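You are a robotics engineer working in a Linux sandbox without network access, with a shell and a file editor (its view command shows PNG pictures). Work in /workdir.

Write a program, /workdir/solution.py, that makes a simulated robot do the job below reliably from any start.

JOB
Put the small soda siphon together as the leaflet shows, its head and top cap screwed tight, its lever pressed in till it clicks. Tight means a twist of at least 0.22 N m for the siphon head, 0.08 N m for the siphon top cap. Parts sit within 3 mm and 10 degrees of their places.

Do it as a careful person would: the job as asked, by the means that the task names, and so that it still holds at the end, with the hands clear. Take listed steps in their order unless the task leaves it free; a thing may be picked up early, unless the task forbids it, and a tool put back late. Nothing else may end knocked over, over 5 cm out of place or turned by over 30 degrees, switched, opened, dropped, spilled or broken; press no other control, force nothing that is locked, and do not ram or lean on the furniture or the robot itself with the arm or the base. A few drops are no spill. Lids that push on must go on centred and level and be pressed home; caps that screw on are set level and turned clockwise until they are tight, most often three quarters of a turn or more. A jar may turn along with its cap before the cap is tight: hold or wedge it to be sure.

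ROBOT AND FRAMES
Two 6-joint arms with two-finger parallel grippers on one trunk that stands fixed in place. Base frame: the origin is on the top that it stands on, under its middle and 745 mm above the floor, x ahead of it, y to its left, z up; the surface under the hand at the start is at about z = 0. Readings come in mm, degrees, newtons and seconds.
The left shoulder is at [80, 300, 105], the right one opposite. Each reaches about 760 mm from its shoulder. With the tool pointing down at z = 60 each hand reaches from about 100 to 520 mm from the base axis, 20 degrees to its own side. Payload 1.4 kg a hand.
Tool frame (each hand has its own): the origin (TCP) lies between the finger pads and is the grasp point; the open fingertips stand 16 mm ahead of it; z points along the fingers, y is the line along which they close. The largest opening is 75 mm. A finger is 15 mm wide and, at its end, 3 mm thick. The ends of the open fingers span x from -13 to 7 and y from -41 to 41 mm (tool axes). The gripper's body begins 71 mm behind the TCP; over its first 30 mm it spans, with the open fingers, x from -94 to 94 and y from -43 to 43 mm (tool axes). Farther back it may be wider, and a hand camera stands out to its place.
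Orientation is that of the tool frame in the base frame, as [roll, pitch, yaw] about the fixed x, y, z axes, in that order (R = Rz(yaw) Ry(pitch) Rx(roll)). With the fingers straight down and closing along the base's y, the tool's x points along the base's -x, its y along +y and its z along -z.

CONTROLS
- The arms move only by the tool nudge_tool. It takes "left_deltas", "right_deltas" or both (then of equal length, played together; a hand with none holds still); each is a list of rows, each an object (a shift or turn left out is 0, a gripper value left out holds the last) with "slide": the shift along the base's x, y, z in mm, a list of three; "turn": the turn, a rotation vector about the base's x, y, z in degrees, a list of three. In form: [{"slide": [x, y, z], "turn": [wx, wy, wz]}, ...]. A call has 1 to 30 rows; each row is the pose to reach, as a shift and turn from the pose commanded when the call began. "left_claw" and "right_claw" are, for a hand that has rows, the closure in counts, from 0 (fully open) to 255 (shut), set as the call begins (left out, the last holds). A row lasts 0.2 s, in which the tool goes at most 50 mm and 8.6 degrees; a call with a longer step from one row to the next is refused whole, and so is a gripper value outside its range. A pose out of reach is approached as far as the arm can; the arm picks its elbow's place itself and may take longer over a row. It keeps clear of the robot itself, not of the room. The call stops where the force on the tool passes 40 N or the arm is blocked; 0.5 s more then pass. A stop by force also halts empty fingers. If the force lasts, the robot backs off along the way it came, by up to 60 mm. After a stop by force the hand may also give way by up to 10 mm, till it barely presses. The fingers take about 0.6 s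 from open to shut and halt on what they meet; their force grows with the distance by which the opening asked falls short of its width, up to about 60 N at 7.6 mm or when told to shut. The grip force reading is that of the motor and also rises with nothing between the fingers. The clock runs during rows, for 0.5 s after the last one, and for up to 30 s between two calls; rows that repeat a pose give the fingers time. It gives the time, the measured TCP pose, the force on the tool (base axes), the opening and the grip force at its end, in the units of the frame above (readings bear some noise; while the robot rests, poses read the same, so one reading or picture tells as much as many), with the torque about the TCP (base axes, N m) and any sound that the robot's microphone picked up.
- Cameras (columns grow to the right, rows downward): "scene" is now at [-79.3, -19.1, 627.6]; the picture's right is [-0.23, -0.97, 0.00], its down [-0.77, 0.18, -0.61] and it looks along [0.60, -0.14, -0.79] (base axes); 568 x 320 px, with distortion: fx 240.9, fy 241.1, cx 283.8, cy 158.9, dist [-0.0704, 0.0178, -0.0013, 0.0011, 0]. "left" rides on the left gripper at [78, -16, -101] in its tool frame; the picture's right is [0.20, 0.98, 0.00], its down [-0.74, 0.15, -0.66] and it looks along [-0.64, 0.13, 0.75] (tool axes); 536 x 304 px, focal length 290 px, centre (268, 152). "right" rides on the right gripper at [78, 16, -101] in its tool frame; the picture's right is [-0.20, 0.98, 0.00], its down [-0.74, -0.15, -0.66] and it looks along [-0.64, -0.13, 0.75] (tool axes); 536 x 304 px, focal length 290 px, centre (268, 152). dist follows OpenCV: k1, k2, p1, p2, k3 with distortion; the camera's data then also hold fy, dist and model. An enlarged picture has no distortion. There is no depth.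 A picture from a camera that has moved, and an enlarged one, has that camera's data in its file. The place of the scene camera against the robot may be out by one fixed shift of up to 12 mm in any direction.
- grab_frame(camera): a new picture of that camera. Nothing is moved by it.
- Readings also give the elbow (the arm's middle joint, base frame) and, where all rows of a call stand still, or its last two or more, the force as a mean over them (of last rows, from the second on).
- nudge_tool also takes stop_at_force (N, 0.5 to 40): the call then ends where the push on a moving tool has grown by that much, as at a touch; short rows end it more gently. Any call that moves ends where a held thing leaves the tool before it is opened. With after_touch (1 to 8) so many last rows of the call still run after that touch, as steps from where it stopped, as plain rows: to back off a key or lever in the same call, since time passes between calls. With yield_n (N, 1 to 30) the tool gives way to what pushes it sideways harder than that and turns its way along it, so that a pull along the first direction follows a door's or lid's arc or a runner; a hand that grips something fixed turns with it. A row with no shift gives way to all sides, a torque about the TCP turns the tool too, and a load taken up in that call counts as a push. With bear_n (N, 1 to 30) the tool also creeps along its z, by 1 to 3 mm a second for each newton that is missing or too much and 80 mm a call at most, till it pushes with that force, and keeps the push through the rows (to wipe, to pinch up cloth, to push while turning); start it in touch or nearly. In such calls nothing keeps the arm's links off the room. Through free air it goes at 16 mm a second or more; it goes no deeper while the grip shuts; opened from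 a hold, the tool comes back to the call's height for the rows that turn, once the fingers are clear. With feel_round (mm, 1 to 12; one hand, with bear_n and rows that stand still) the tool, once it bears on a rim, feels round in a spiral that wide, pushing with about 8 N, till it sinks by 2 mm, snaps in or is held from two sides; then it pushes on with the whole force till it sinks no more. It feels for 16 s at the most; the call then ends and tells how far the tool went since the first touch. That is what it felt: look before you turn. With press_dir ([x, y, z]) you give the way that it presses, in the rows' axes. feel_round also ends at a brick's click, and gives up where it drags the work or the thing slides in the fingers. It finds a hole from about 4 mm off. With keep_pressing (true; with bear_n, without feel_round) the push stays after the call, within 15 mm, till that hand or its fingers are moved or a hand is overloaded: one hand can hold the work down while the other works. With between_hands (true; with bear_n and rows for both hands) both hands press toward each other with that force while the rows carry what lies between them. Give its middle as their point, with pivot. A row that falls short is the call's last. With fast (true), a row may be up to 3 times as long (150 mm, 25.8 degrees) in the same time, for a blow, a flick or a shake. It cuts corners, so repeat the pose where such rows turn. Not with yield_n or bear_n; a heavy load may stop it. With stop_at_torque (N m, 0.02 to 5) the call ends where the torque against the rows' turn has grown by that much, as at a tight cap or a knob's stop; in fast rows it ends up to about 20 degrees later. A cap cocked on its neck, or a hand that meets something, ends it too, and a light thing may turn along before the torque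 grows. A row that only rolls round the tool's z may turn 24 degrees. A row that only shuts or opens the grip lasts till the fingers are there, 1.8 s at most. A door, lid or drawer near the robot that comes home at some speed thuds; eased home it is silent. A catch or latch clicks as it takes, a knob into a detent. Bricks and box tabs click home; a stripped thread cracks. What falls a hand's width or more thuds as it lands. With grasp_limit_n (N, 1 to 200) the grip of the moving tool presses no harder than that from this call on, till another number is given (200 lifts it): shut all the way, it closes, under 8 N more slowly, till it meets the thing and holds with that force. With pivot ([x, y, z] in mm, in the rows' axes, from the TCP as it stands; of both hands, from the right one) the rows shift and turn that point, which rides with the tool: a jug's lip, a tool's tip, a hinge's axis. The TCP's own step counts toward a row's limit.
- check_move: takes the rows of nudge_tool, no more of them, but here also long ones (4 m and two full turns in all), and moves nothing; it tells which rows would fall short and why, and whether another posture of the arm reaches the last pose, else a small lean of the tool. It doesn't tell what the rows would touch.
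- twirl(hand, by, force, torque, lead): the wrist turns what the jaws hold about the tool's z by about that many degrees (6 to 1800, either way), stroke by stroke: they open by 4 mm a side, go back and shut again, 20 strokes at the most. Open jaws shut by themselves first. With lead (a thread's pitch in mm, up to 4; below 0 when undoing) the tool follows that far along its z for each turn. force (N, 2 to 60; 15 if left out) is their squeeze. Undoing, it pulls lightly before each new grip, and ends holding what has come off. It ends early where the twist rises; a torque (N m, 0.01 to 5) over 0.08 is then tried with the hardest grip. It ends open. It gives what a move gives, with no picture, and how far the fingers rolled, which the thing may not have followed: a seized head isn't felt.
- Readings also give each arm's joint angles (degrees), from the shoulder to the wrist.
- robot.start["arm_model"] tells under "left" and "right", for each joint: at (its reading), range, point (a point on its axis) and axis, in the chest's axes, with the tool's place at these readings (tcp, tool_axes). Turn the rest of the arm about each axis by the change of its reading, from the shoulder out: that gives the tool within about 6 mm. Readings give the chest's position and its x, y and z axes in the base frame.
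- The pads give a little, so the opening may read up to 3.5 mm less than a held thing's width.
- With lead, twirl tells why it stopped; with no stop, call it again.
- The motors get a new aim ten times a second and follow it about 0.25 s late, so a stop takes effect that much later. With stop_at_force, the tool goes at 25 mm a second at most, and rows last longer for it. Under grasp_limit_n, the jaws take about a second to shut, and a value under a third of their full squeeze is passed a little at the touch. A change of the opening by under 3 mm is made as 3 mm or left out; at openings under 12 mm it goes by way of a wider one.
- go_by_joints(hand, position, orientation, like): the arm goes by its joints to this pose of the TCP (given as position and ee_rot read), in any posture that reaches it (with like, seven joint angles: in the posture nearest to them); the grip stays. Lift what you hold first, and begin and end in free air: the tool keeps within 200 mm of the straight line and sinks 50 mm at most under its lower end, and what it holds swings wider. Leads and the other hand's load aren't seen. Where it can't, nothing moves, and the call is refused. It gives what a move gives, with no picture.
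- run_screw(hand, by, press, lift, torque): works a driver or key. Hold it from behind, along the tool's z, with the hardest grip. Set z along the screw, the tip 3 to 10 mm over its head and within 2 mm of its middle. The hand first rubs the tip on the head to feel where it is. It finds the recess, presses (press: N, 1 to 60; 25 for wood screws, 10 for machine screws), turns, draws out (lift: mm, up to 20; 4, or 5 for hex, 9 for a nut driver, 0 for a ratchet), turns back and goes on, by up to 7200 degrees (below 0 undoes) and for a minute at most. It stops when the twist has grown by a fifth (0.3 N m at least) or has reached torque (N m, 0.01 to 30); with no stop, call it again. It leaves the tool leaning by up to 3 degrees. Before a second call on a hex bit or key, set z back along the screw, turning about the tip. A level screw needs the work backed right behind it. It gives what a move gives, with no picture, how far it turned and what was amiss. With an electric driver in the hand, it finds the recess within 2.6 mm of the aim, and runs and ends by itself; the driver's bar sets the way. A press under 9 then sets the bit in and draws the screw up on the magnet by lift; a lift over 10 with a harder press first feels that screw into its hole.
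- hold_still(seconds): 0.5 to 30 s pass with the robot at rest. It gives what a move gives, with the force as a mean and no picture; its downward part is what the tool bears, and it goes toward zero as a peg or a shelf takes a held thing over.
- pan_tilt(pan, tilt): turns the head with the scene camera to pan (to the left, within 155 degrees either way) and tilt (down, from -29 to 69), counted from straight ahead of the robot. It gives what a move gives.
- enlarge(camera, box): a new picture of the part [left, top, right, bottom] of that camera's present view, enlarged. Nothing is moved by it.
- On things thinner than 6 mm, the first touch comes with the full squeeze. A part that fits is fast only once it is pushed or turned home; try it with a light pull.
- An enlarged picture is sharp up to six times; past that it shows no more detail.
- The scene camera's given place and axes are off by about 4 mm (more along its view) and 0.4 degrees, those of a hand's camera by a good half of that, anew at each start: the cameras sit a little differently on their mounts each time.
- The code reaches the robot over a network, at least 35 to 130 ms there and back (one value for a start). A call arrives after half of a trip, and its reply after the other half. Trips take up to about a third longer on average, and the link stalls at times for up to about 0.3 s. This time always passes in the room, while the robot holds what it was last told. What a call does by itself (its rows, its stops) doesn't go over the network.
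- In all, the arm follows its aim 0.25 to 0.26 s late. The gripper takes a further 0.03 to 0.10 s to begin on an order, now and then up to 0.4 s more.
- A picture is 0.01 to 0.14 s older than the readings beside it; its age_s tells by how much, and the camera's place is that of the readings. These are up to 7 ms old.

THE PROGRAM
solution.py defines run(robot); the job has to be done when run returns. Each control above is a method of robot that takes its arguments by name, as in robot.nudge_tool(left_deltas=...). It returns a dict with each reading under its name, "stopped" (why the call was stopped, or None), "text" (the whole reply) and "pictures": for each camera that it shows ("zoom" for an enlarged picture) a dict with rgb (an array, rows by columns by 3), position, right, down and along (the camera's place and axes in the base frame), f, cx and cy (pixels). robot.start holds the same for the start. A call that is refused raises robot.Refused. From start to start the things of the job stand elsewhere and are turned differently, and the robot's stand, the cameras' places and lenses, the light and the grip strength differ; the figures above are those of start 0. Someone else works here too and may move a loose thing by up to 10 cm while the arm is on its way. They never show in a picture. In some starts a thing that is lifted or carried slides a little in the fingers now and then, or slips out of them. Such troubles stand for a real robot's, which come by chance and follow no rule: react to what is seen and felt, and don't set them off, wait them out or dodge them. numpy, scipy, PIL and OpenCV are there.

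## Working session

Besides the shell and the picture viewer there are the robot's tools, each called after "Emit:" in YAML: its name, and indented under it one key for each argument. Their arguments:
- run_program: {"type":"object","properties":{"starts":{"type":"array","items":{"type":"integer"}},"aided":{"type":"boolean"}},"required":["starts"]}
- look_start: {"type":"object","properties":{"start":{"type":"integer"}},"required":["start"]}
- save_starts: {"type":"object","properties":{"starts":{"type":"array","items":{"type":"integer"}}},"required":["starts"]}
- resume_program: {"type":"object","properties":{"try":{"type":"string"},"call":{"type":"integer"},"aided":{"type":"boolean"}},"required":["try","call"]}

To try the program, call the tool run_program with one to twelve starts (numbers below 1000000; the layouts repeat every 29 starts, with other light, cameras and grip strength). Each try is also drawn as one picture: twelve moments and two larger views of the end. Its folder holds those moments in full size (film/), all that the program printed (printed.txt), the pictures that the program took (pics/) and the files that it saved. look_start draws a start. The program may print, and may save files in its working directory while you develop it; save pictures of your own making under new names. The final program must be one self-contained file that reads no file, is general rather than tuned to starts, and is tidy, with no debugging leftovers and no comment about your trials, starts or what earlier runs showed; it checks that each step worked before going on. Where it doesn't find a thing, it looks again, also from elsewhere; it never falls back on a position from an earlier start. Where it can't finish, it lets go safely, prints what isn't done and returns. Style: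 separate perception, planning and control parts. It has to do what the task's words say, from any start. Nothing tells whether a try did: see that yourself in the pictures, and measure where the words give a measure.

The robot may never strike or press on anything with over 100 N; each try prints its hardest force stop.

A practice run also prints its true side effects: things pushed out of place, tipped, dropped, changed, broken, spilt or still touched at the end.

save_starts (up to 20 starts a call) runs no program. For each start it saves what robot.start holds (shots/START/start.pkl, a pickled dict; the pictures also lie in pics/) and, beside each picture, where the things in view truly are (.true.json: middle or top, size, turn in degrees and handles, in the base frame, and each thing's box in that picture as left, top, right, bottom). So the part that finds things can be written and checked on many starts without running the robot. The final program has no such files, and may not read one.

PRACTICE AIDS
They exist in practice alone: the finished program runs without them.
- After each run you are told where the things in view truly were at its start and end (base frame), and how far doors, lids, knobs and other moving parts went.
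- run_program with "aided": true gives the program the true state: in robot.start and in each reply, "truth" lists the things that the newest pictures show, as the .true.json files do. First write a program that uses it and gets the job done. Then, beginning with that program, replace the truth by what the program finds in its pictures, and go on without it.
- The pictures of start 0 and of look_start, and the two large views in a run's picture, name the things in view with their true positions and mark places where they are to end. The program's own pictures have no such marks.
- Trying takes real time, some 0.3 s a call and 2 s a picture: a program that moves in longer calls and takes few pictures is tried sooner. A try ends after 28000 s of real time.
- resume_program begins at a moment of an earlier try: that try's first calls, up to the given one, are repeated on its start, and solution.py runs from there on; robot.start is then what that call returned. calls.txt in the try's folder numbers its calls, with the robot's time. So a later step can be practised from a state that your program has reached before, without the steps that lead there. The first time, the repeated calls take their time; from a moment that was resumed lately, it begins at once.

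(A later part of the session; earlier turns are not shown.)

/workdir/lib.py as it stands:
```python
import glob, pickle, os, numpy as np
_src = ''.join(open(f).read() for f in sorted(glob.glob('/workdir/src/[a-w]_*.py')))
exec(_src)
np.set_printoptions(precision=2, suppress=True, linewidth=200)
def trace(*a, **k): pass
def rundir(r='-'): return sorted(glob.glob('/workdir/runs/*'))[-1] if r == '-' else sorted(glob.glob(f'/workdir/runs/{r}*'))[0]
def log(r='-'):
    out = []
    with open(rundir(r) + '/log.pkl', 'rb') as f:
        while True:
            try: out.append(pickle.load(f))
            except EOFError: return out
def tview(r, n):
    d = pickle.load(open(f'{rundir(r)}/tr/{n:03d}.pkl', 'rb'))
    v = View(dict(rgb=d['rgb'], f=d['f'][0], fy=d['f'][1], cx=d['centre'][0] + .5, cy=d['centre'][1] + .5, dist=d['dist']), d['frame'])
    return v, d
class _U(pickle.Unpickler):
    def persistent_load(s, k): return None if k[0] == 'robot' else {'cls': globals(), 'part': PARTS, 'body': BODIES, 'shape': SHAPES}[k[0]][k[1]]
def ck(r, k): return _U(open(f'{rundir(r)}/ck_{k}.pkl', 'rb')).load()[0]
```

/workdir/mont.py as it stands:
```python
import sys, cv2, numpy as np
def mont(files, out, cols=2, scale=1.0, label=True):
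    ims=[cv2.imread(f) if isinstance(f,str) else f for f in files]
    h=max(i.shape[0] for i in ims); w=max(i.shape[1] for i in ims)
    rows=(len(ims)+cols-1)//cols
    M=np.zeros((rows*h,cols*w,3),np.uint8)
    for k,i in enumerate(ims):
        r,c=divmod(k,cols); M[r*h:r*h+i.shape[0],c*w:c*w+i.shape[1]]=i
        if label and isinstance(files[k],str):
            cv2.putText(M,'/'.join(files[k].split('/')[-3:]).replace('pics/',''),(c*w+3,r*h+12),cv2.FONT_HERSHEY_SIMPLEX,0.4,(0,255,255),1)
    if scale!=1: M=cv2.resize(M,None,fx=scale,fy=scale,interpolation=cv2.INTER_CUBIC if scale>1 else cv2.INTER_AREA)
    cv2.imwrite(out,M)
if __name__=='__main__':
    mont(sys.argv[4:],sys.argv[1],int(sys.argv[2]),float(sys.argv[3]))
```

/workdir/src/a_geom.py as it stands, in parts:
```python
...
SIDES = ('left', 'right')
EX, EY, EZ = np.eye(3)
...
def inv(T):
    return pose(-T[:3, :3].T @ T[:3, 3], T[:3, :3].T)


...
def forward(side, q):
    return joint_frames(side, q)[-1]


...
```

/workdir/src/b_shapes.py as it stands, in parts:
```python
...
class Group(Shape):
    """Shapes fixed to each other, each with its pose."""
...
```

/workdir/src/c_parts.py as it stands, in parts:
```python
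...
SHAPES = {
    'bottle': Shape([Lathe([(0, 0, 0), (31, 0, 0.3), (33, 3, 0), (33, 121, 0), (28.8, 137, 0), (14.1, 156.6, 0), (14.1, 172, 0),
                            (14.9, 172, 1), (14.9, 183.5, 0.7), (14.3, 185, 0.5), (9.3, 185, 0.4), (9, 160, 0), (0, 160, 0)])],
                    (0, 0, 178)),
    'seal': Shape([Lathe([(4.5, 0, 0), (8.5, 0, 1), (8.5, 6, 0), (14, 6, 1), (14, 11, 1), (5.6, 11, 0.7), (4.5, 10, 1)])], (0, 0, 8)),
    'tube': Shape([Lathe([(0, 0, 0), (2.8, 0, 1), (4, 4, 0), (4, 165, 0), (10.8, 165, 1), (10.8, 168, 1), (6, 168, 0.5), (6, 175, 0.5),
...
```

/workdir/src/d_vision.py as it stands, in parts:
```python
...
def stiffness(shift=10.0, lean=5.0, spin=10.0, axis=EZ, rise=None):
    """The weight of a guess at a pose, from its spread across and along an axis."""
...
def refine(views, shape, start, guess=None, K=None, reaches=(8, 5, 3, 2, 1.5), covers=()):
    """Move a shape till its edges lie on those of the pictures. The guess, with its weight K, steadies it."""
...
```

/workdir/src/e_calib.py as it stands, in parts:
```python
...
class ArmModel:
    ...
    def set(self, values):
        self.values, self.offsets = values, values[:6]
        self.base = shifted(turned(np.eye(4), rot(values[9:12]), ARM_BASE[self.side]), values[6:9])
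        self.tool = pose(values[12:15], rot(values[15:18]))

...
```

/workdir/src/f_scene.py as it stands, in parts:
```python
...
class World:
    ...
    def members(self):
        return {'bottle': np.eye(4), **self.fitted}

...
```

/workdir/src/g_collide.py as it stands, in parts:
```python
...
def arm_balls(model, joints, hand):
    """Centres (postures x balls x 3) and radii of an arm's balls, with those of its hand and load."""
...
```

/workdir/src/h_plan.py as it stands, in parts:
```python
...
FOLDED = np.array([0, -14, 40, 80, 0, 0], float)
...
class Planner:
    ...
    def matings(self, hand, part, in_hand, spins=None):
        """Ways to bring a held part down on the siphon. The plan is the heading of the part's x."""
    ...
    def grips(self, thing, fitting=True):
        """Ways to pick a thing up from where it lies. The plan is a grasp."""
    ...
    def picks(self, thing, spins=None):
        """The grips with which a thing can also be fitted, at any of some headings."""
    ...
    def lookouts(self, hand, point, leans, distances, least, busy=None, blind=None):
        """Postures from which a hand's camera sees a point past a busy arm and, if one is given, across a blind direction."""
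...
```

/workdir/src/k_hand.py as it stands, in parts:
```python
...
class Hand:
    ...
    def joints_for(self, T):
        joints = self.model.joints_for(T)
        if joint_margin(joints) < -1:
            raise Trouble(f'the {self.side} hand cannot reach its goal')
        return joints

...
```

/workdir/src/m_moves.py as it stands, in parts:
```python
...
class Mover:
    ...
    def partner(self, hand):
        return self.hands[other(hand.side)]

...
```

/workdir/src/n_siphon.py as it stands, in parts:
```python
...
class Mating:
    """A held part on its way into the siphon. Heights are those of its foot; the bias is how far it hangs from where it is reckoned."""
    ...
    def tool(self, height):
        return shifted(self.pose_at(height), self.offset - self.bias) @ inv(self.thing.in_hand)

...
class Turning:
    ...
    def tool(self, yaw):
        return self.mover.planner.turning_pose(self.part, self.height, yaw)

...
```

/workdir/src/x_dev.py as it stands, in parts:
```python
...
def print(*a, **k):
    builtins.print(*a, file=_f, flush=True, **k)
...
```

```bash
cd /workdir && cat > t1.py <<'E'
from lib import *
import time
m = ck('052_start12', 4); P = m.planner; w = m.world
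head = w.things['head']
for s in SIDES: m.link.poses[s] = forward(s, FOLDED)
seen = set()
for o in P.picks(head):
    g = o.plan
    print(o.hand.side, g.lean, round(o.merit), [(round(x.merit), round(x.plan)) for x in P.matings(o.hand, head.part, inv(g.tool))][:12])
o = P.picks(head)[0]; hand = o.hand; watcher = m.partner(hand); head.in_hand = inv(o.plan.tool); hand.load = head; head.T = None
for x in P.matings(hand, head.part, head.in_hand):
    mt = Mating(m, hand, x.plan); t = time.time()
    busy = hand.arm_balls(np.array([hand.joints_for(mt.tool(z)) for z in np.linspace(mt.top, mt.part.release, 4)]))
    lo = P.lookouts(watcher, mt.mouth + 3 * EZ, (30, 45, 60), (185, 215), 10, busy)
    lo2 = P.lookouts(watcher, mt.mouth + 3 * EZ, (30, 45, 60, 75), (185, 215, 260, 310), 10, busy)
    print(round(x.plan), round(x.merit), hand.joints_for(mt.tool(mt.top)).round(), len(lo), len(lo2), time.time() - t)
print(P.grips(head, False)[:1] if head.T is not None else '')
E
python3 t1.py
```

```text
left -56 36 [(18, 299)]
left -64 36 [(16, 299)]
left -64 32 [(16, 289)]
left -64 31 [(16, 309)]
left -56 30 [(18, 289)]
left -56 29 [(18, 309)]
299 18 [-72.  23.  69.  75. -55. 108.] 0 0 0.07644820213317871
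```

```bash
cd /workdir && sed -n '/STEP 9/,/STEP 10/p' runs/052_start11/out.txt | cut -c1-130 | head -70
```

```text
===== STEP 9 put the cap in place: call 541 clock 754.6 real 662 cpu 70
  # 157 sight cap 0.84 n204 [ 44.23 153.     0.98] axis [ 0.13 -0.45]
approach cap right 8 merit 41 lean 44 [ 83.39  19.31 112.68  11.19 -26.37 -29.52]
  # 158 sight cap 0.77 n186 [ 45.25 153.67   1.1 ] axis [-0.05 -0.49]
  # 159 sight cap 0.68 n228 [ 44.06 152.47  -0.38] axis [-0.11  0.02]
at grasp t769.2 right p [ 47.02 146.47  22.89] lag [ 0.12 -0.55  0.61] E [-0.02  0.34 -0.59 -0.01] F [-0.3 -3.2 -0.5] M [ 0.02 -0.
lifted t774.1 right p [ 47.28 145.73  43.14] lag [-0.27 -1.04 -4.92] E [ 0.41 -1.3   1.87  0.01] F [ 0.1 -0.2 -2.2] M [ 0.07 -0.02
  # 160 inspect cap 0.65 n186 [ 45.29 150.83  19.67] axis [0.26 0.75]
   in hand change [-0.22  0.29  0.21] [-0.13 -0.18  0.9 ]
  gone []
  # 161 inspect cap 0.65 n188 [239.95  -0.63 256.34] axis [-0.75 -0.21]
   in hand change [ 0.05 -0.56 -0.05] [ 0.67  0.16 -0.83]
  # 162 sight bottle 0.45 n276 [241.69  11.21  -0.62] axis [-0.88 -1.58]
  # 163 sight bottle 0.56 n242 [228.33   9.11   0.69] axis [ 1.53 -1.2 ]
  hover 0 [  0.12  -1.32 248.45]
  # 164 siphon right 0.38 n494 [236.96   1.75   0.  ] axis [0.17 0.18]
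  # 165 siphon left 0.40 n462 [238.95   2.14  -0.51] axis [-0.28 -0.06]
  # 166 siphon scene 0.55 n387 [238.64   2.64  -4.66] axis [ 0.05 -0.04]
  # 167 single 0.85 n27 [236.43   1.12 247.95] axis [-0.01  0.44]
  # 168 siphon left 0.37 n391 [237.75   5.78  -2.11] axis [-0.21 -0.33]
  # 169 siphon right 0.38 n499 [234.52   1.42   0.86] axis [0.51 0.01]
  # 170 siphon left 0.40 n386 [238.6    4.43  -2.25] axis [-0.39 -0.36]
  # 171 siphon scene 0.55 n411 [238.98   2.76  -4.72] axis [-0.03 -0.07]
  # 172 single 0.84 n27 [236.32   1.16 247.98] axis [0.04 0.17]
  # 173 siphon left 0.39 n430 [233.96   5.21   0.34] axis [ 0.59 -0.59]
Trouble: the cap cannot be seen over the siphon
  # 174 inspect cap 0.65 n183 [236.88   2.36 257.34] axis [-0.67  0.07]
   in hand change [ 0.38 -0.14 -0.33] [ 0.06 -0.45 -0.17]
  gone []
  gone []
  # 175 inspect cap 0.68 n181 [235.17   3.8  256.23] axis [0.68 0.26]
   in hand change [-0.37  0.52  0.35] [-0.06  0.31  0.3 ]
  # 176 sight bottle 0.47 n280 [242.77  13.02  -1.28] axis [-0.99 -1.79]
  # 177 sight bottle 0.56 n266 [232.54   9.5    0.65] axis [ 1.11 -1.16]
  hover 0 [ -0.97  -0.39 248.6 ]
  # 178 siphon right 0.35 n495 [235.14   0.51   0.69] axis [0.44 0.28]
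  # 179 siphon left 0.40 n471 [240.83   2.44  -0.5 ] axis [-0.39  0.06]
  # 180 siphon scene 0.55 n386 [238.33   2.79  -5.07] axis [ 0.17 -0.09]
  # 181 single 0.85 n29 [235.94   3.3  248.27] axis [ 0.12 -0.13]
  # 182 siphon left 0.38 n398 [239.26  14.22  -1.08] axis [-0.65 -2.03]
  # 183 siphon right 0.38 n506 [234.62   1.25   0.84] axis [0.56 0.05]
  # 184 siphon left 0.40 n406 [239.04   7.01  -0.72] axis [-0.49 -1.08]
  # 185 siphon scene 0.55 n408 [238.18   3.33  -4.05] axis [ 0.07 -0.22]
  # 186 single 0.82 n29 [236.04   3.43 248.18] axis [ 0.13 -0.16]
  # 187 siphon left 0.42 n432 [232.48   2.19   0.25] axis [ 1.18 -0.02]
Trouble: the cap cannot be seen over the siphon
  # 188 inspect cap 0.62 n180 [236.9    3.17 257.43] axis [-0.9  -0.49]
   in hand change [ 0.4  -0.58 -0.38] [ 0.02 -0.27 -0.26]
  gone []
  gone []
  # 189 inspect cap 0.65 n190 [235.61   3.26 255.9 ] axis [ 0.37 -0.89]
   in hand change [-0.58 -0.72  0.49] [ 0.35  0.32 -0.92]
  # 190 sight bottle 0.47 n285 [241.02  12.96  -1.51] axis [-0.49 -1.62]
  # 191 sight bottle 0.63 n214 [230.12   9.97  -1.14] axis [ 2.16 -2.32]
  hover 0 [  0.8   -0.5  249.18]
  # 192 siphon right 0.38 n511 [236.01   3.17   1.03] axis [ 0.14 -0.23]
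  # 193 siphon left 0.37 n444 [237.27   2.69  -1.13] axis [ 0.1  -0.18]
  # 194 siphon scene 0.52 n368 [238.69   2.66  -5.58] axis [ 0.23 -0.07]
  # 195 single 0.57 n44 [230.96   9.82 246.59] axis [0.04 0.16]
  # 196 siphon left 0.39 n419 [238.14  14.79  -1.08] axis [-0.63 -2.13]
  # 197 siphon right 0.38 n515 [239.17   9.    -0.2 ] axis [-0.25 -1.07]
  # 198 siphon left 0.40 n416 [235.36  13.4   -0.2 ] axis [ 0.04 -1.7 ]
  # 199 siphon scene 0.54 n384 [239.18   2.53  -4.77] axis [-0.05 -0.03]
  # 200 single 0.61 n41 [231.14   9.79 246.18] axis [0.5  0.11]
  # 201 siphon left 0.37 n444 [237.23   1.7    0.61] axis [-0.63  0.45]
Trouble: the cap cannot be seen over the siphon
  # 202 inspect cap 0.61 n182 [233.74   6.02 257.04] axis [-0.46  0.31]
   in hand change [ 0.6   0.42 -0.55] [-0.33 -0.37  0.75]
  gone []
  gone []
```

```bash
cd /workdir && cat tr.py | head -20; python3 tr.py 052_start11 2 0.8 162-167
```

```text
import sys,glob
from mont import mont
run=sorted(glob.glob('/workdir/runs/*'))[-1] if sys.argv[1]=='-' else sorted(glob.glob(f'/workdir/runs/{sys.argv[1]}*'))[0]
ns=[]
for a in sys.argv[4:]:
    if '-' in a: x,y=a.split('-'); ns+=range(int(x),int(y)+1)
    else: ns.append(int(a))
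fs=[f for n in ns for f in glob.glob(f'{run}/tr/{n:03d}.jpg')]
mont(fs,'/workdir/tmp/a.png',int(sys.argv[2]),float(sys.argv[3]),label=False)
```

View /workdir/tmp/a.png

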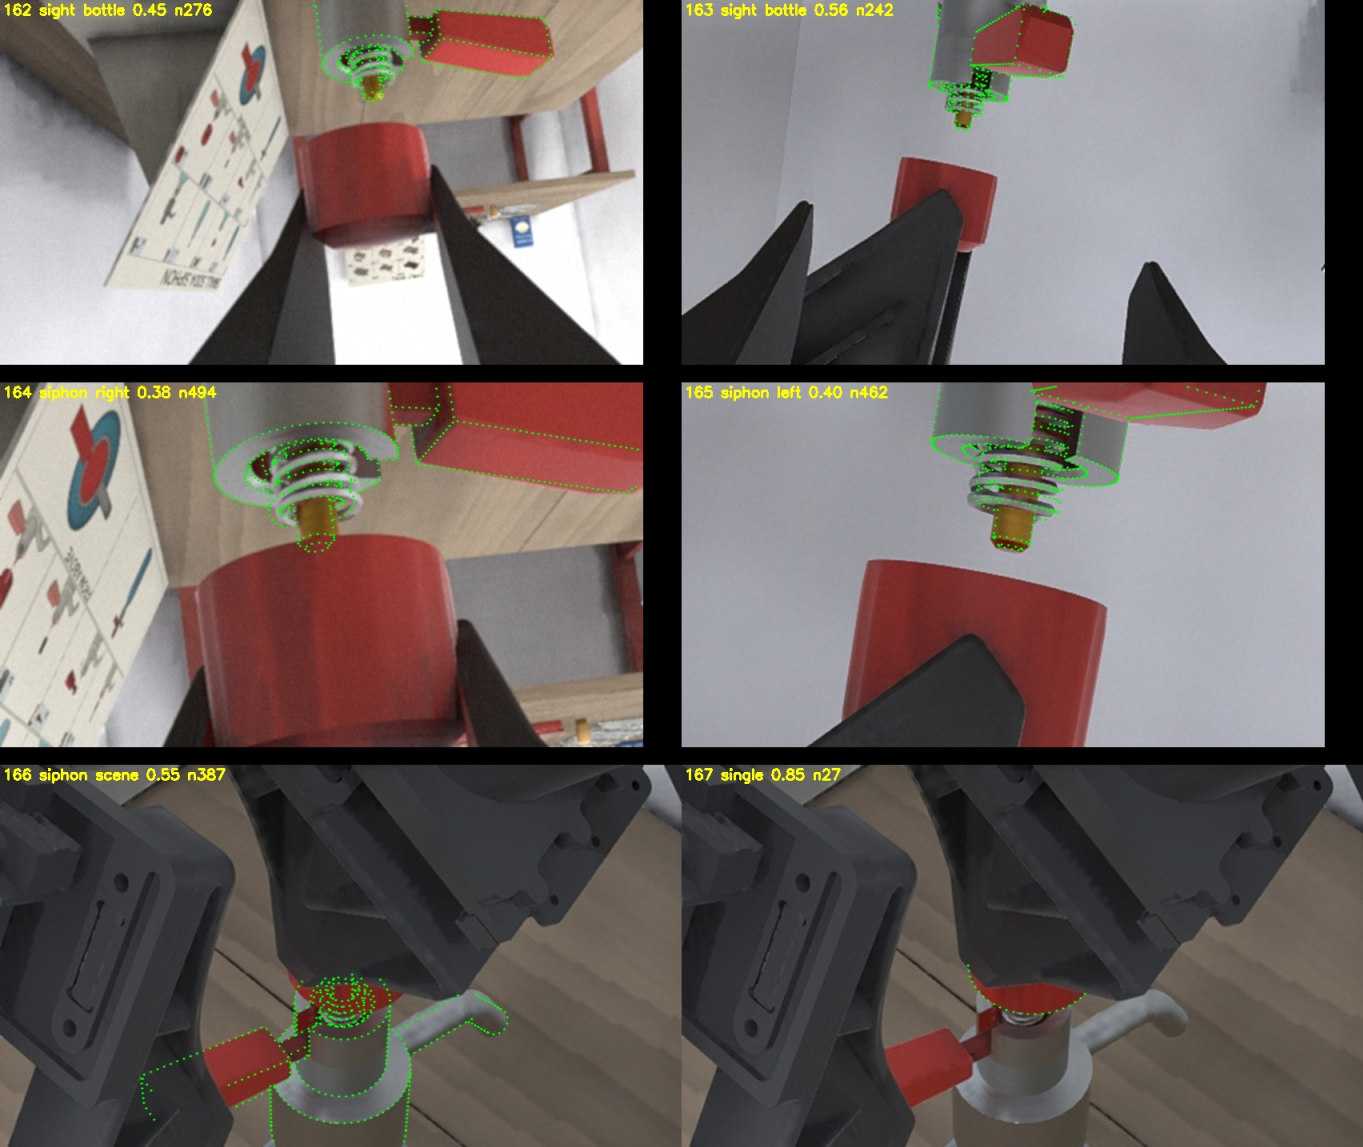

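```bash
cd /workdir && cat src/d_vision.py
```

```text
# =====================================================================================
# Perception: fitting shapes to the edges in pictures
# =====================================================================================

TONES = np.array([[0.3, 0.5, 0.2], [1.1, -1.1, 0.0], [0.65, 0.65, -1.3]], np.float32).T
TINTS = np.array([[1, 0, -1], [-0.5, 1, -0.5]], np.float32).T
CIRCLE = np.array([direction(angle) for angle in range(0, 360, 30)])


class View:
    """A picture with its camera. The camera's frame has x to the right, y down and z along the view."""

    def __init__(self, picture, frame=None):
        self.rgb = np.ascontiguousarray(picture['rgb'])
        self.frame = self.given_frame(picture) if frame is None else frame
        self.f = np.array([picture['f'], picture.get('fy', picture['f'])], float)
        self.centre = np.array([picture['cx'], picture['cy']], float) - 0.5
        self.dist = np.array(picture['dist'], float) if picture.get('dist') is not None else None
        self.size = np.array(self.rgb.shape[1::-1])
        self.covers = []
        self._tone = {}

    @staticmethod
    def given_frame(picture):
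        u, _, vt = np.linalg.svd(np.array([picture['right'], picture['down'], picture['along']], float).T)
        return pose(picture['position'], u @ vt)

    @property
    def eye(self):
        return self.frame[:3, 3]

    def project(self, points):
        p = (np.asarray(points, float) - self.eye) @ self.frame[:3, :3]
        xy = p[..., :2] / np.maximum(p[..., 2:], 1.0)
        if self.dist is not None:
            k1, k2, p1, p2, k3 = self.dist
            x, y = xy[..., 0], xy[..., 1]
            r2 = np.minimum(x * x + y * y, 4.0)
            scale = 1 + r2 * (k1 + r2 * (k2 + r2 * k3))
            xy = np.stack([x * scale + 2 * p1 * x * y + p2 * (r2 + 2 * x * x),
                           y * scale + p1 * (r2 + 2 * y * y) + 2 * p2 * x * y], -1)
        return xy * self.f + self.centre

    def ray(self, pixel):
        xy = (np.asarray(pixel, float) - self.centre) / self.f
        if self.dist is not None:
            xy = cv2.undistortPoints(xy.reshape(1, 1, 2), np.eye(3), self.dist).ravel()
        return unit(self.frame[:3, :3] @ np.append(xy, 1.0))

    def on_level(self, pixel, height):
        d = self.ray(pixel)
        return self.eye + d * (height - self.eye[2]) / min(d[2], -1e-3)

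    def depth(self, point):
        return float((point - self.eye) @ self.frame[:3, 2])

    def scale(self, point):
        """Pixels to the millimetre."""
        return self.f[0] / max(self.depth(point), 20.0)

    def holds(self, pixels, border=3):
        return np.all((pixels >= border) & (pixels <= self.size - 1 - border), -1)

    def smooth(self, blur):
        if blur not in self._tone:
            self._tone[blur] = cv2.GaussianBlur(self.rgb.astype(np.float32), (0, 0), blur) + 25.0
        return self._tone[blur]

    def tone(self, blur):
        """Brightness and two colour differences, all relative, so that the exposure matters little."""
        return np.log(self.smooth(blur)) @ TONES

    def tints(self, blur):
        """How warm and how green each pixel is."""
        return np.log(self.smooth(blur) - 15) @ TINTS

    def sample(self, picture, points):
        """A picture's values, in this view, at some points."""
        pixels = self.project(points).astype(np.float32)
        values = cv2.remap(picture, pixels if pixels.ndim == 3 else pixels[None], None, cv2.INTER_LINEAR)
        return values if pixels.ndim == 3 else values[0]

    def shadow(self, balls, grow):
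        """The pixels that some balls cover, grown by so many millimetres."""
        mask = np.zeros(self.size[::-1], np.uint8)
        for ball in balls:
            if self.depth(ball[:3]) > ball[3] and angle_between(ball[:3] - self.eye, self.frame[:3, 2]) < 62:
                rim = self.project(ball[:3] + (ball[3] + grow) * CIRCLE @ align(EZ, ball[:3] - self.eye).T)
                cv2.fillConvexPoly(mask, np.round(rim).astype(np.int32), 1)
        return mask > 0


class Edges:
    """The edges of a shape that one view should show."""

    def __init__(self, view, shape, T, spacing=5.0, covers=()):
        step = max(spacing / view.scale(apply(T, shape.middle)), 0.25)
        points, tangents, weights = shape.edges(apply(inv(T), view.eye), step)
        world = apply(T, points)
        keep = view.holds(view.project(world)) & ((world - view.eye) @ view.frame[:3, 2] > 5)
        for cover, where in list(covers) + view.covers:
            back = inv(where)
            if keep.any():
                keep[keep] = ~cover.hides(apply(back, world[keep]), apply(back, view.eye))
        self.view, self.points, self.tangents, self.weights = view, points[keep], tangents[keep], weights[keep]

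    def __len__(self):
        return len(self.points)

    def pixels(self, T):
        """Where the edge points lie in the picture, and the normals there."""
        at = self.view.project(apply(T, self.points))
        along = self.view.project(apply(T, self.points + 0.05 * self.tangents)) - at
        along /= np.maximum(np.linalg.norm(along, axis=1)[:, None], 1e-9)
        return at, np.c_[-along[:, 1], along[:, 0]]

    def search(self, T, reach):
        """Along each normal: the offset of the likeliest edge in the picture, and how clear that edge is."""
        at, normals = self.pixels(T)
        steps = np.arange(-math.ceil(reach) - 1.0, math.ceil(reach) + 1.01, 0.5)
        picture = self.view.smooth(0.8 if reach < 5 else 1.2)
        profile = 0
        for slide in (-2.0, 0.0, 2.0):
            grid = (at + slide * np.c_[normals[:, 1], -normals[:, 0]])[:, None] + steps[None, :, None] * normals[:, None]
            profile = profile + cv2.remap(picture, grid.astype(np.float32), None, cv2.INTER_LINEAR, borderMode=cv2.BORDER_REPLICATE) / 3
        slope = np.linalg.norm(((profile[:, 2:] - profile[:, :-2]) / profile.mean(1, keepdims=True)) @ TONES, axis=2)
        peak = (slope[:, 1:-1] >= slope[:, :-2]) & (slope[:, 1:-1] > slope[:, 2:])
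        clear = slope[:, 1:-1] ** 2 / (slope[:, 1:-1] ** 2 + 0.035 ** 2)
        best = np.argmax(peak * np.sqrt(slope[:, 1:-1]) * clear * np.exp(-(steps[2:-2] / reach) ** 2), 1)
        i = np.arange(len(at))
        a, b, c = slope[i, best], slope[i, best + 1], slope[i, best + 2]
        offset = steps[2:-2][best] + 0.25 * np.clip((a - c) / np.minimum(a - 2 * b + c, -1e-9), -1, 1)
        return at + offset[:, None] * normals, normals, clear[i, best] * peak[i, best]


class Fit:
    """A fitted pose, with the share of its edges that were found and its covariance (shift, turn)."""

    def __init__(self, T, score=0.0, count=0, covariance=None):
        self.T, self.score, self.count = T, score, count
        self.covariance = np.eye(6) * 1e4 if covariance is None else covariance

    @property
    def position(self):
        return self.T[:3, 3]

    @property
    def axis(self):
        return self.T[:3, 2]


def stiffness(shift=10.0, lean=5.0, spin=10.0, axis=EZ, rise=None):
    """The weight of a guess at a pose, from its spread across and along an axis."""
    along = np.outer(axis, axis)
    across = np.eye(3) - along
    K = np.zeros((6, 6))
    K[:3, :3] = across / shift ** 2 + along / (shift if rise is None else rise) ** 2
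    K[3:, 3:] = across / lean ** 2 + along / spin ** 2
    return K


def refine(views, shape, start, guess=None, K=None, reaches=(8, 5, 3, 2, 1.5), covers=()):
    """Move a shape till its edges lie on those of the pictures. The guess, with its weight K, steadies it."""
    T = start.copy()
    guess = start if guess is None else guess
    K = stiffness() if K is None else K
    H = K
    for reach in reaches:
        edges = [e for e in (Edges(v, shape, T, covers=covers) for v in views) if len(e) > 3]
        if not edges:
            return Fit(T)
        for _ in range(2):
            marks = [e.search(T, reach) for e in edges]
            for _ in range(3):
                middle = apply(T, shape.middle)
                H = K.copy()
                g = K @ np.r_[apply(guess, shape.middle) - middle, rotvec(guess[:3, :3] @ T[:3, :3].T)]
                for e, (target, normals, clear) in zip(edges, marks):
                    world = apply(T, e.points)
                    at = e.view.project(world)
                    miss = ((target - at) * normals).sum(1)
                    push = np.stack([((e.view.project(world + 0.01 * d) - at) * normals).sum(1) * 100 for d in np.eye(3)], 1)
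                    J = np.c_[push, np.radians(np.cross(world - middle, push))]
                    spread = 0.3 * reach
                    w = e.weights * clear / (1 + (miss / spread) ** 2) ** 2 / (spread + 0.5) ** 2
                    H += (J.T * w) @ J
                    g += J.T @ (w * miss)
                step = np.linalg.solve(H, g)
                T = shifted(turned(T, rot(step[3:]), middle), step[:3])
    score, count = judge(views, shape, T, covers)
    return Fit(T, score, count, np.linalg.inv(H))


def judge(views, shape, T, covers=()):
    """The share of a shape's edges that the pictures show in their places, and the number looked for."""
    found = total = 0.0
    for e in (Edges(v, shape, T, covers=covers) for v in views):
        if len(e):
            target, normals, clear = e.search(T, 3.0)
            miss = ((target - e.pixels(T)[0]) * normals).sum(1)
            found += float((e.weights * clear * np.exp(-(miss / 1.3) ** 2)).sum())
            total += float(e.weights.sum())
    return found / max(total, 8.0), total


def direction_maps(view, shrink):
    """For eight directions: how much like an edge across that direction each pixel of the shrunk picture is."""
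    key = ('directions', shrink)
    if key not in view._tone:
        tone = cv2.resize(view.tone(0.8 if shrink < 2 else 1.2), None, fx=1 / shrink, fy=1 / shrink, interpolation=cv2.INTER_AREA)
        gx, gy = (cv2.Sobel(tone, cv2.CV_32F, *d, scale=1 / 8) for d in ((1, 0), (0, 1)))
        xx, yy, xy = (gx * gx).sum(2), (gy * gy).sum(2), (gx * gy).sum(2)
        maps = []
        for a in np.arange(8) * np.pi / 8:
            across = (xx - yy) * math.cos(2 * a) + 2 * xy * math.sin(2 * a)
            likeness = np.maximum(across / (xx + yy + 0.035 ** 2), 0) ** 1.5
            maps.append(cv2.GaussianBlur(cv2.dilate(likeness.astype(np.float32), np.ones((2, 2), np.uint8)), (0, 0), 0.8))
        view._tone[key] = maps
    return view._tone[key]


def slide_search(view, shape, T, reach, shrink=2, covers=(), keep=2):
    """Slide a shape's edges over the picture by up to reach millimetres; gives the best (score, pose) pairs."""
    edges = Edges(view, shape, T, spacing=3.0 * shrink, covers=covers)
    if len(edges) < 8:
        return []
    middle = apply(T, shape.middle)
    n = min(int(reach * view.scale(middle) / shrink) + 1, 150)
    maps = [cv2.copyMakeBorder(m, n + 1, n + 1, n + 1, n + 1, cv2.BORDER_CONSTANT, value=0.15) for m in direction_maps(view, shrink)]
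    at, normals = edges.pixels(T)
    bins = np.round(np.arctan2(normals[:, 1], normals[:, 0]) * 8 / np.pi).astype(int) % 8
    total = np.zeros((2 * n + 1, 2 * n + 1), np.float32)
    for (x, y), b, w in zip(np.round((at + 0.5) / shrink).astype(int), bins, edges.weights):
        total += np.float32(w) * maps[b][y + 1:y + 2 * n + 2, x + 1:x + 2 * n + 2]
    total /= edges.weights.sum()
    found = []
    for _ in range(keep):
        y, x = np.unravel_index(np.argmax(total), total.shape)
        ray = view.ray(view.project(middle) + shrink * np.array([x - n, y - n]))
        found.append((float(total[y, x]), shifted(T, view.eye + ray * norm(middle - view.eye) - middle)))
        total[max(y - 3, 0):y + 4, max(x - 3, 0):x + 4] = 0
    return found


def locate(views, shape, guesses, reach, K, covers=(), tries=4, shrink=2):
    """Find a shape near any of the guessed poses. The first view is searched, and all of them fit it."""
    starts = [(score, T, guess) for guess in guesses for score, T in slide_search(views[0], shape, guess, reach, shrink, covers)]
    starts.sort(key=lambda s: -s[0])
    fits = [refine(views, shape, T, guess, K, covers=covers) for _, T, guess in starts[:tries]]
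    return max(fits, key=lambda f: f.score, default=Fit(guesses[0]))


def spin_search(views, shape, T, body):
    """Turn a shape, which is part of a body, about its z. Gives the best fit if no other turn comes near it, or else None."""
    def glimpse(view, T):
        shrink = int(np.clip(round(0.8 * view.scale(apply(T, shape.middle))), 2, 5))
        edges = Edges(view, shape, T, spacing=2.0 * shrink, covers=[(body, T)])
        if not len(edges):
            return 0.0
        at, normals = edges.pixels(T)
        x, y = (at / shrink).astype(int).T
        bins = np.round(np.arctan2(normals[:, 1], normals[:, 0]) * 8 / np.pi).astype(int) % 8
        return float(edges.weights @ (np.array(direction_maps(view, shrink))[bins, y, x] - 0.25))

    def evidence(fit):
        return fit.count * (fit.score - 0.3)

    poses = [T @ pose(rotation=rot_z(turn)) for turn in range(0, 360, 2)]
    glimpses = np.array([sum(glimpse(view, T) for view in views) for T in poses])
    peaks = np.flatnonzero(glimpses == ndimage.maximum_filter1d(glimpses, 15, mode='wrap'))
    fits = [refine(views, shape, poses[k], K=stiffness(0.15, 0.2, 4), covers=[(body, poses[k])]) for k in peaks[np.argsort(-glimpses[peaks])[:4]]]
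    best, second = sorted(fits + [Fit(T)], key=evidence, reverse=True)[:2]
    print('   spin', [(round(heading(f.T[:3, 0]), 1), round(evidence(f)), round(f.score, 2), round(float(f.covariance[5, 5]) ** 0.5, 2)) for f in fits])
    return best if evidence(best) > 5 + 1.5 * max(evidence(second), 0) else None
```

```bash
cd /workdir && cat > t1.py <<'E'
from lib import *
for run, k, ns in (('052_start11', 9, (162, 163, 164, 165, 166, 168, 182, 184)),):
    m = ck(run, k); w = m.world
    for n in ns:
        v, d = tview(run, n); T = d['poses'][0]; out = []
        for hidden in ((), ('spring',), ('spring', 'lever')):
            shown = {a: b for a, b in w.members().items() if a not in ('seal', 'tube') + hidden}
            g = Group([(SHAPES[a], b) for a, b in shown.items()], (0, 0, 235))
            f = refine([v], g, T, K=stiffness(5, 1, 3)); out.append((round(f.score, 2), round(f.count)))
        print(n, d['tag'], round(d['fit'][0], 2), out)
E
python3 t1.py; grep -n "class Group" -A28 src/b_shapes.py
```

```text
162 sight bottle 0.45 [(0.47, 276), (0.49, 188), (0.47, 114)]
163 sight bottle 0.56 [(0.56, 242), (0.58, 168), (0.56, 148)]
164 siphon right 0.38 [(0.38, 495), (0.43, 310), (0.52, 217)]
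165 siphon left 0.4 [(0.4, 466), (0.48, 292), (0.56, 237)]
166 siphon scene 0.55 [(0.44, 510), (0.47, 422), (0.49, 344)]
168 siphon left 0.37 [(0.36, 394), (0.34, 218), (0.35, 217)]
182 siphon left 0.38 [(0.4, 403), (0.36, 232), (0.37, 229)]
184 siphon left 0.4 [(0.43, 407), (0.39, 247), (0.35, 204)]
159:class Group(Shape):
160-    """Shapes fixed to each other, each with its pose."""
161-
162-    def __init__(self, members, middle):
163-        self.members, self.middle = members, np.array(middle, float)
164-
165-    def inside(self, points):
166-        return np.any([shape.inside(apply(inv(T), points)) for shape, T in self.members], 0)
167-
168-    def edges(self, eye, step):
169-        found = []
170-        for shape, T in self.members:
171-            points, tangents, weights = shape.edges(apply(inv(T), eye), step)
172-            points, keep = apply(T, points), np.ones(len(points), bool)
173-            for cover, where in self.members:
174-                if cover is not shape and keep.any():
175-                    keep[keep] = ~cover.hides(apply(inv(where), points[keep]), apply(inv(where), eye))
176-            found.append((points[keep], tangents[keep] @ T[:3, :3].T, weights[keep]))
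177-        return tuple(np.concatenate(c) for c in zip(*found))
178-
179-
180-class Squashed(Shape):
181-    """A soft shape, pressed together along its y to a share of its width."""
182-
183-    def __init__(self, shape, share):
184-        self.shape, self.scale, self.middle = shape, np.array([1, share, 1]), shape.middle
185-
186-    def inside(self, points):
187-        return self.shape.inside(points / self.scale)
```

```bash
cd /workdir && python3 tr.py 052_start11 3 0.6 168 182 184 173 187 201; grep -h "# [0-9]* siphon" runs/052_*/out.txt | awk '{print $4, $5}' | python3 -c "
import sys,collections,numpy as np
d=collections.defaultdict(list)
for l in sys.stdin: a,b=l.split(); d[a].append(float(b))
for a,v in d.items(): print(a,len(v),np.histogram(v,[0,.1,.2,.25,.3,.35,.42,.5,.6,1.01])[0])"
```

```text
right 205 [  2   0   2   5   0  12  12  57 115]
left 254 [  8   3   1   1   3  30  27  73 108]
scene 70 [ 0  0  0  0  0  0  0 12 58]
```

View /workdir/tmp/a.png

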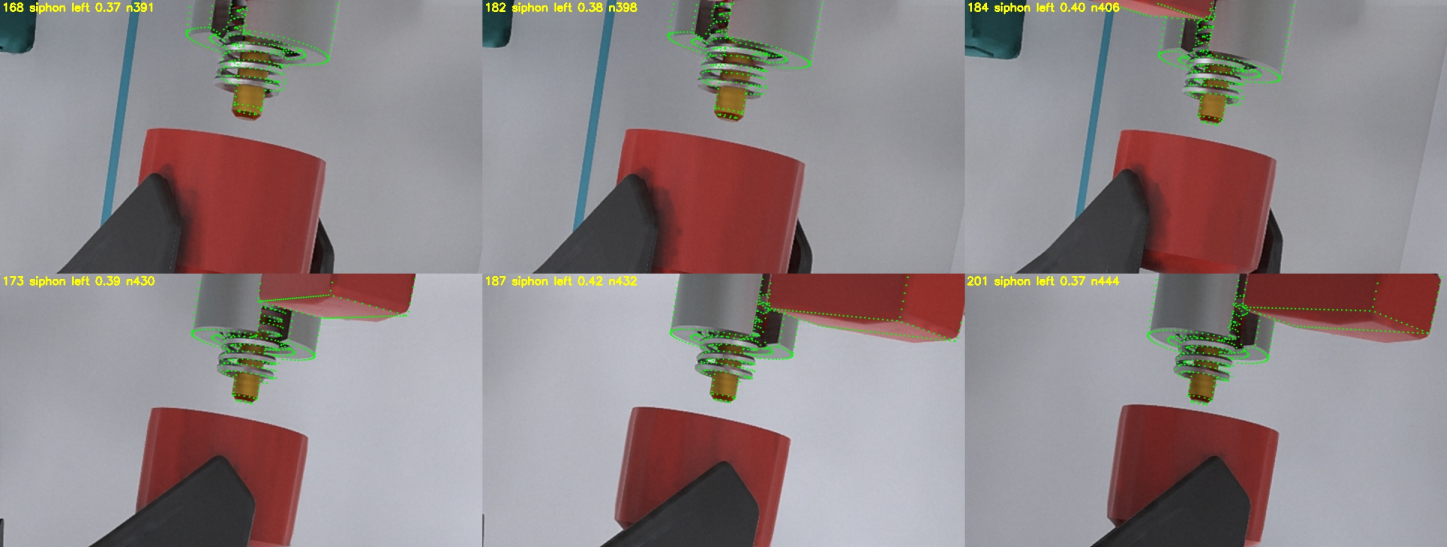

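```bash
cd /workdir && for s in 3 4 11; do sed -n '/STEP 5/,/STEP 6/p' runs/052_start$s/out.txt | grep -v "^stroke" | cut -c1-110 | head -24; done
```

```text
===== STEP 5 screw the head tight: call 188 clock 222.7 real 179 cpu 26
  # 77 sight bottle 0.62 n330 [240.04 -13.32  -0.46] axis [-0.55  0.73]
holding t234.8 left p [238.23  -2.72 116.95] lag [-0.09  0.07 -0.1 ] E [ 0.02 -0.1  -0.04 -0.  ] F [-1.   1.8 
  # 78 sight bottle 0.58 n237 [238.38 -17.     0.61] axis [0.5  0.87]
  # 79 siphon left 0.41 n90 [233.09 -11.69   1.58] axis [ 0.61 -0.19]
  # 80 siphon right 0.00 n0 [239.9  -13.54   0.  ] axis [0. 0.]
  # 81 siphon right 0.29 n17 [237.29 -15.12  -2.91] axis [0.08 0.04]
  # 82 siphon left 0.30 n70 [232.81 -10.27  -1.22] axis [ 0.14 -0.16]
  # 83 siphon right 0.20 n32 [238.09  -7.84  -0.39] axis [ 0.09 -0.16]
Trouble: the head cannot be seen on the siphon
  gone []
  # 84 sight bottle 0.59 n315 [230.66 -15.32  -1.64] axis [-0.2  -0.16]
holding t458.5 right p [230.37 -23.   113.91] lag [-0.33  0.12 -0.1 ] E [-0.21 -0.34  0.2  -0.05] F [-1.5 -1.6
  # 85 sight bottle 0.64 n261 [230.45 -14.95  -0.37] axis [0.02 0.4 ]
  # 86 siphon left 0.00 n0 [230.78 -12.57   0.  ] axis [ 0. -0.]
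  # 87 siphon right 0.52 n128 [234.33 -17.24  -1.68] axis [0.08 0.13]
  # 88 seated head 0.68 n234 [230.52 -11.78 173.03] axis [-0.16 -0.25]
screwed [230.52 -11.78 173.03] 65.96151572536924
  # 89 siphon left 0.63 n315 [232.63 -14.52  -0.36] axis [0.42 0.28]
  # 90 siphon right 0.65 n392 [234.76 -14.76  -0.76] axis [-0.14 -0.21]
  # 91 siphon scene 0.67 n369 [237.01 -13.91  -7.75] axis [0.27 0.18]
   spin [(-154.5, 32, 0.52, 0.18), (174.0, -6, 0.27, 0.24), (-84.9, -17, 0.16, 0.2), (41.3, -23, 0.12, 0.35)]
===== STEP 6 put the plunger in place: call 354 clock 515.2 real 456 cpu 34
===== STEP 5 screw the head tight: call 189 clock 216.6 real 172 cpu 27
  # 82 sight bottle 0.58 n325 [321.36  -2.02   0.73] axis [-0.28  0.79]
holding t227.4 left p [320.42  10.12 114.74] lag [-0.37 -0.04 -0.1 ] E [ 0.03 -0.03 -0.04  0.01] F [-0.6 -0.4 
  # 83 sight bottle 0.51 n262 [319.66  -0.78   0.52] axis [0.29 0.23]
  # 84 siphon left 0.33 n109 [314.49   1.82   0.32] axis [ 0.8  -0.21]
  # 85 siphon right 0.22 n21 [319.36   4.49  -2.88] axis [0.   0.02]
  # 86 siphon right 0.25 n78 [313.91   0.44  -2.99] axis [ 0.59 -0.24]
  # 87 siphon right 0.46 n12 [322.08  -0.07   0.03] axis [ 0.01 -0.  ]
Trouble: the head cannot be seen on the siphon
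  gone []
  # 88 sight bottle 0.61 n309 [313.28  -2.21  -0.82] axis [-0.17  0.56]
holding t444.8 left p [312.46   7.08 115.55] lag [-0.54 -0.4  -0.  ] E [-0.1   0.32  0.19  0.04] F [2.2 0.  0.
  # 89 sight bottle 0.55 n218 [310.6   -2.14  -1.44] axis [0.52 0.24]
  # 90 siphon left 0.59 n128 [301.46  -2.06  -2.65] axis [0.37 0.39]
  # 91 seated head 0.51 n283 [309.1   -1.26 172.22] axis [-0.18 -1.  ]
screwed [309.1   -1.26 172.22] 86.34338855015491
  # 92 siphon left 0.64 n392 [302.06  -3.63  -1.33] axis [ 0.16 -0.05]
  # 93 siphon right 0.43 n393 [303.49  -3.44  -0.79] axis [-0.05  0.06]
   spin [(-140.8, 7, 0.36, 0.27), (-70.3, -15, 0.15, 0.45), (76.2, -32, 0.11, 0.25), (106.3, -29, 0.11, 0.23)]
===== STEP 6 put the plunger in place: call 363 clock 501.1 real 492 cpu 33
===== STEP 5 screw the head tight: call 186 clock 225.2 real 187 cpu 32
  # 82 sight bottle 0.62 n320 [240.65  -0.62  -1.99] axis [-0.71  0.37]
holding t242.3 right p [239.11  -6.02 116.22] lag [-0.26  0.06 -0.  ] E [-0.07 -0.02  0.06 -0.03] F [-0.8  0.2
  # 83 sight bottle 0.69 n242 [238.44   3.39  -0.58] axis [-0.49 -0.01]
  # 84 siphon left 0.00 n0 [236.75   4.53   0.  ] axis [0. 0.]
  # 85 siphon right 0.56 n135 [239.44   1.38  -2.21] axis [ 0.43 -0.4 ]
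  # 86 seated head 0.37 n283 [236.79   4.83 173.04] axis [-0.59 -0.86]
  # 87 siphon left 0.93 n27 [238.98   5.28   1.03] axis [-0.19 -0.15]
  # 88 siphon left 0.55 n29 [239.5    6.17  -2.48] axis [-0.01 -0.03]
  # 89 siphon right 0.75 n31 [238.6    0.46   1.21] axis [-0.05  0.09]
Trouble: the head cannot be seen on the siphon
  gone []
  # 90 sight bottle 0.54 n312 [241.3    4.77  -0.05] axis [-0.22 -0.24]
holding t467.8 right p [240.54  -4.83 115.17] lag [ 0.23 -0.24 -0.1 ] E [-0.01  0.58 -0.15 -0.02] F [ 1.   1.2
  # 91 sight bottle 0.66 n259 [239.97   3.    -0.87] axis [-0.4   0.11]
  # 92 siphon left 0.00 n0 [238.72   5.41   0.  ] axis [-0.  0.]
  # 93 siphon right 0.60 n86 [242.48   4.86   1.2 ] axis [ 0.24 -0.15]
  # 94 seated head 0.57 n259 [237.95   4.88 171.7 ] axis [0.31 0.47]
screwed [237.95   4.88 171.7 ] -119.55614820001055
  # 95 siphon left 0.65 n322 [241.09   3.47  -0.9 ] axis [-0.31 -0.17]
  # 96 siphon right 0.59 n425 [242.55   3.63  -0.1 ] axis [-0.06 -0.29]
  # 97 siphon scene 0.65 n359 [238.76   4.14  -3.3 ] axis [ 0.08 -0.14]
   spin [(22.7, 15, 0.39, 0.22), (-18.0, -13, 0.23, 0.37), (-179.1, -10, 0.23, 0.28), (158.3, -17, 0.19, 0.36)
===== STEP 6 put the plunger in place: call 363 clock 526.2 real 503 cpu 40
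```

```bash
cd /workdir && python3 tr.py 052_start3 3 0.6 79 81 82 83 87 88 && cp tmp/a.png tmp/b.png && python3 tr.py 052_start4 3 0.6 84 85 86 87 92 93 && python3 -c "
import cv2,numpy as np
a,b=cv2.imread('tmp/b.png'),cv2.imread('tmp/a.png'); w=min(a.shape[1],b.shape[1]); cv2.imwrite('tmp/a.png',np.vstack([a[:,:w],b[:,:w]]))"
```

```text
(no output)
```

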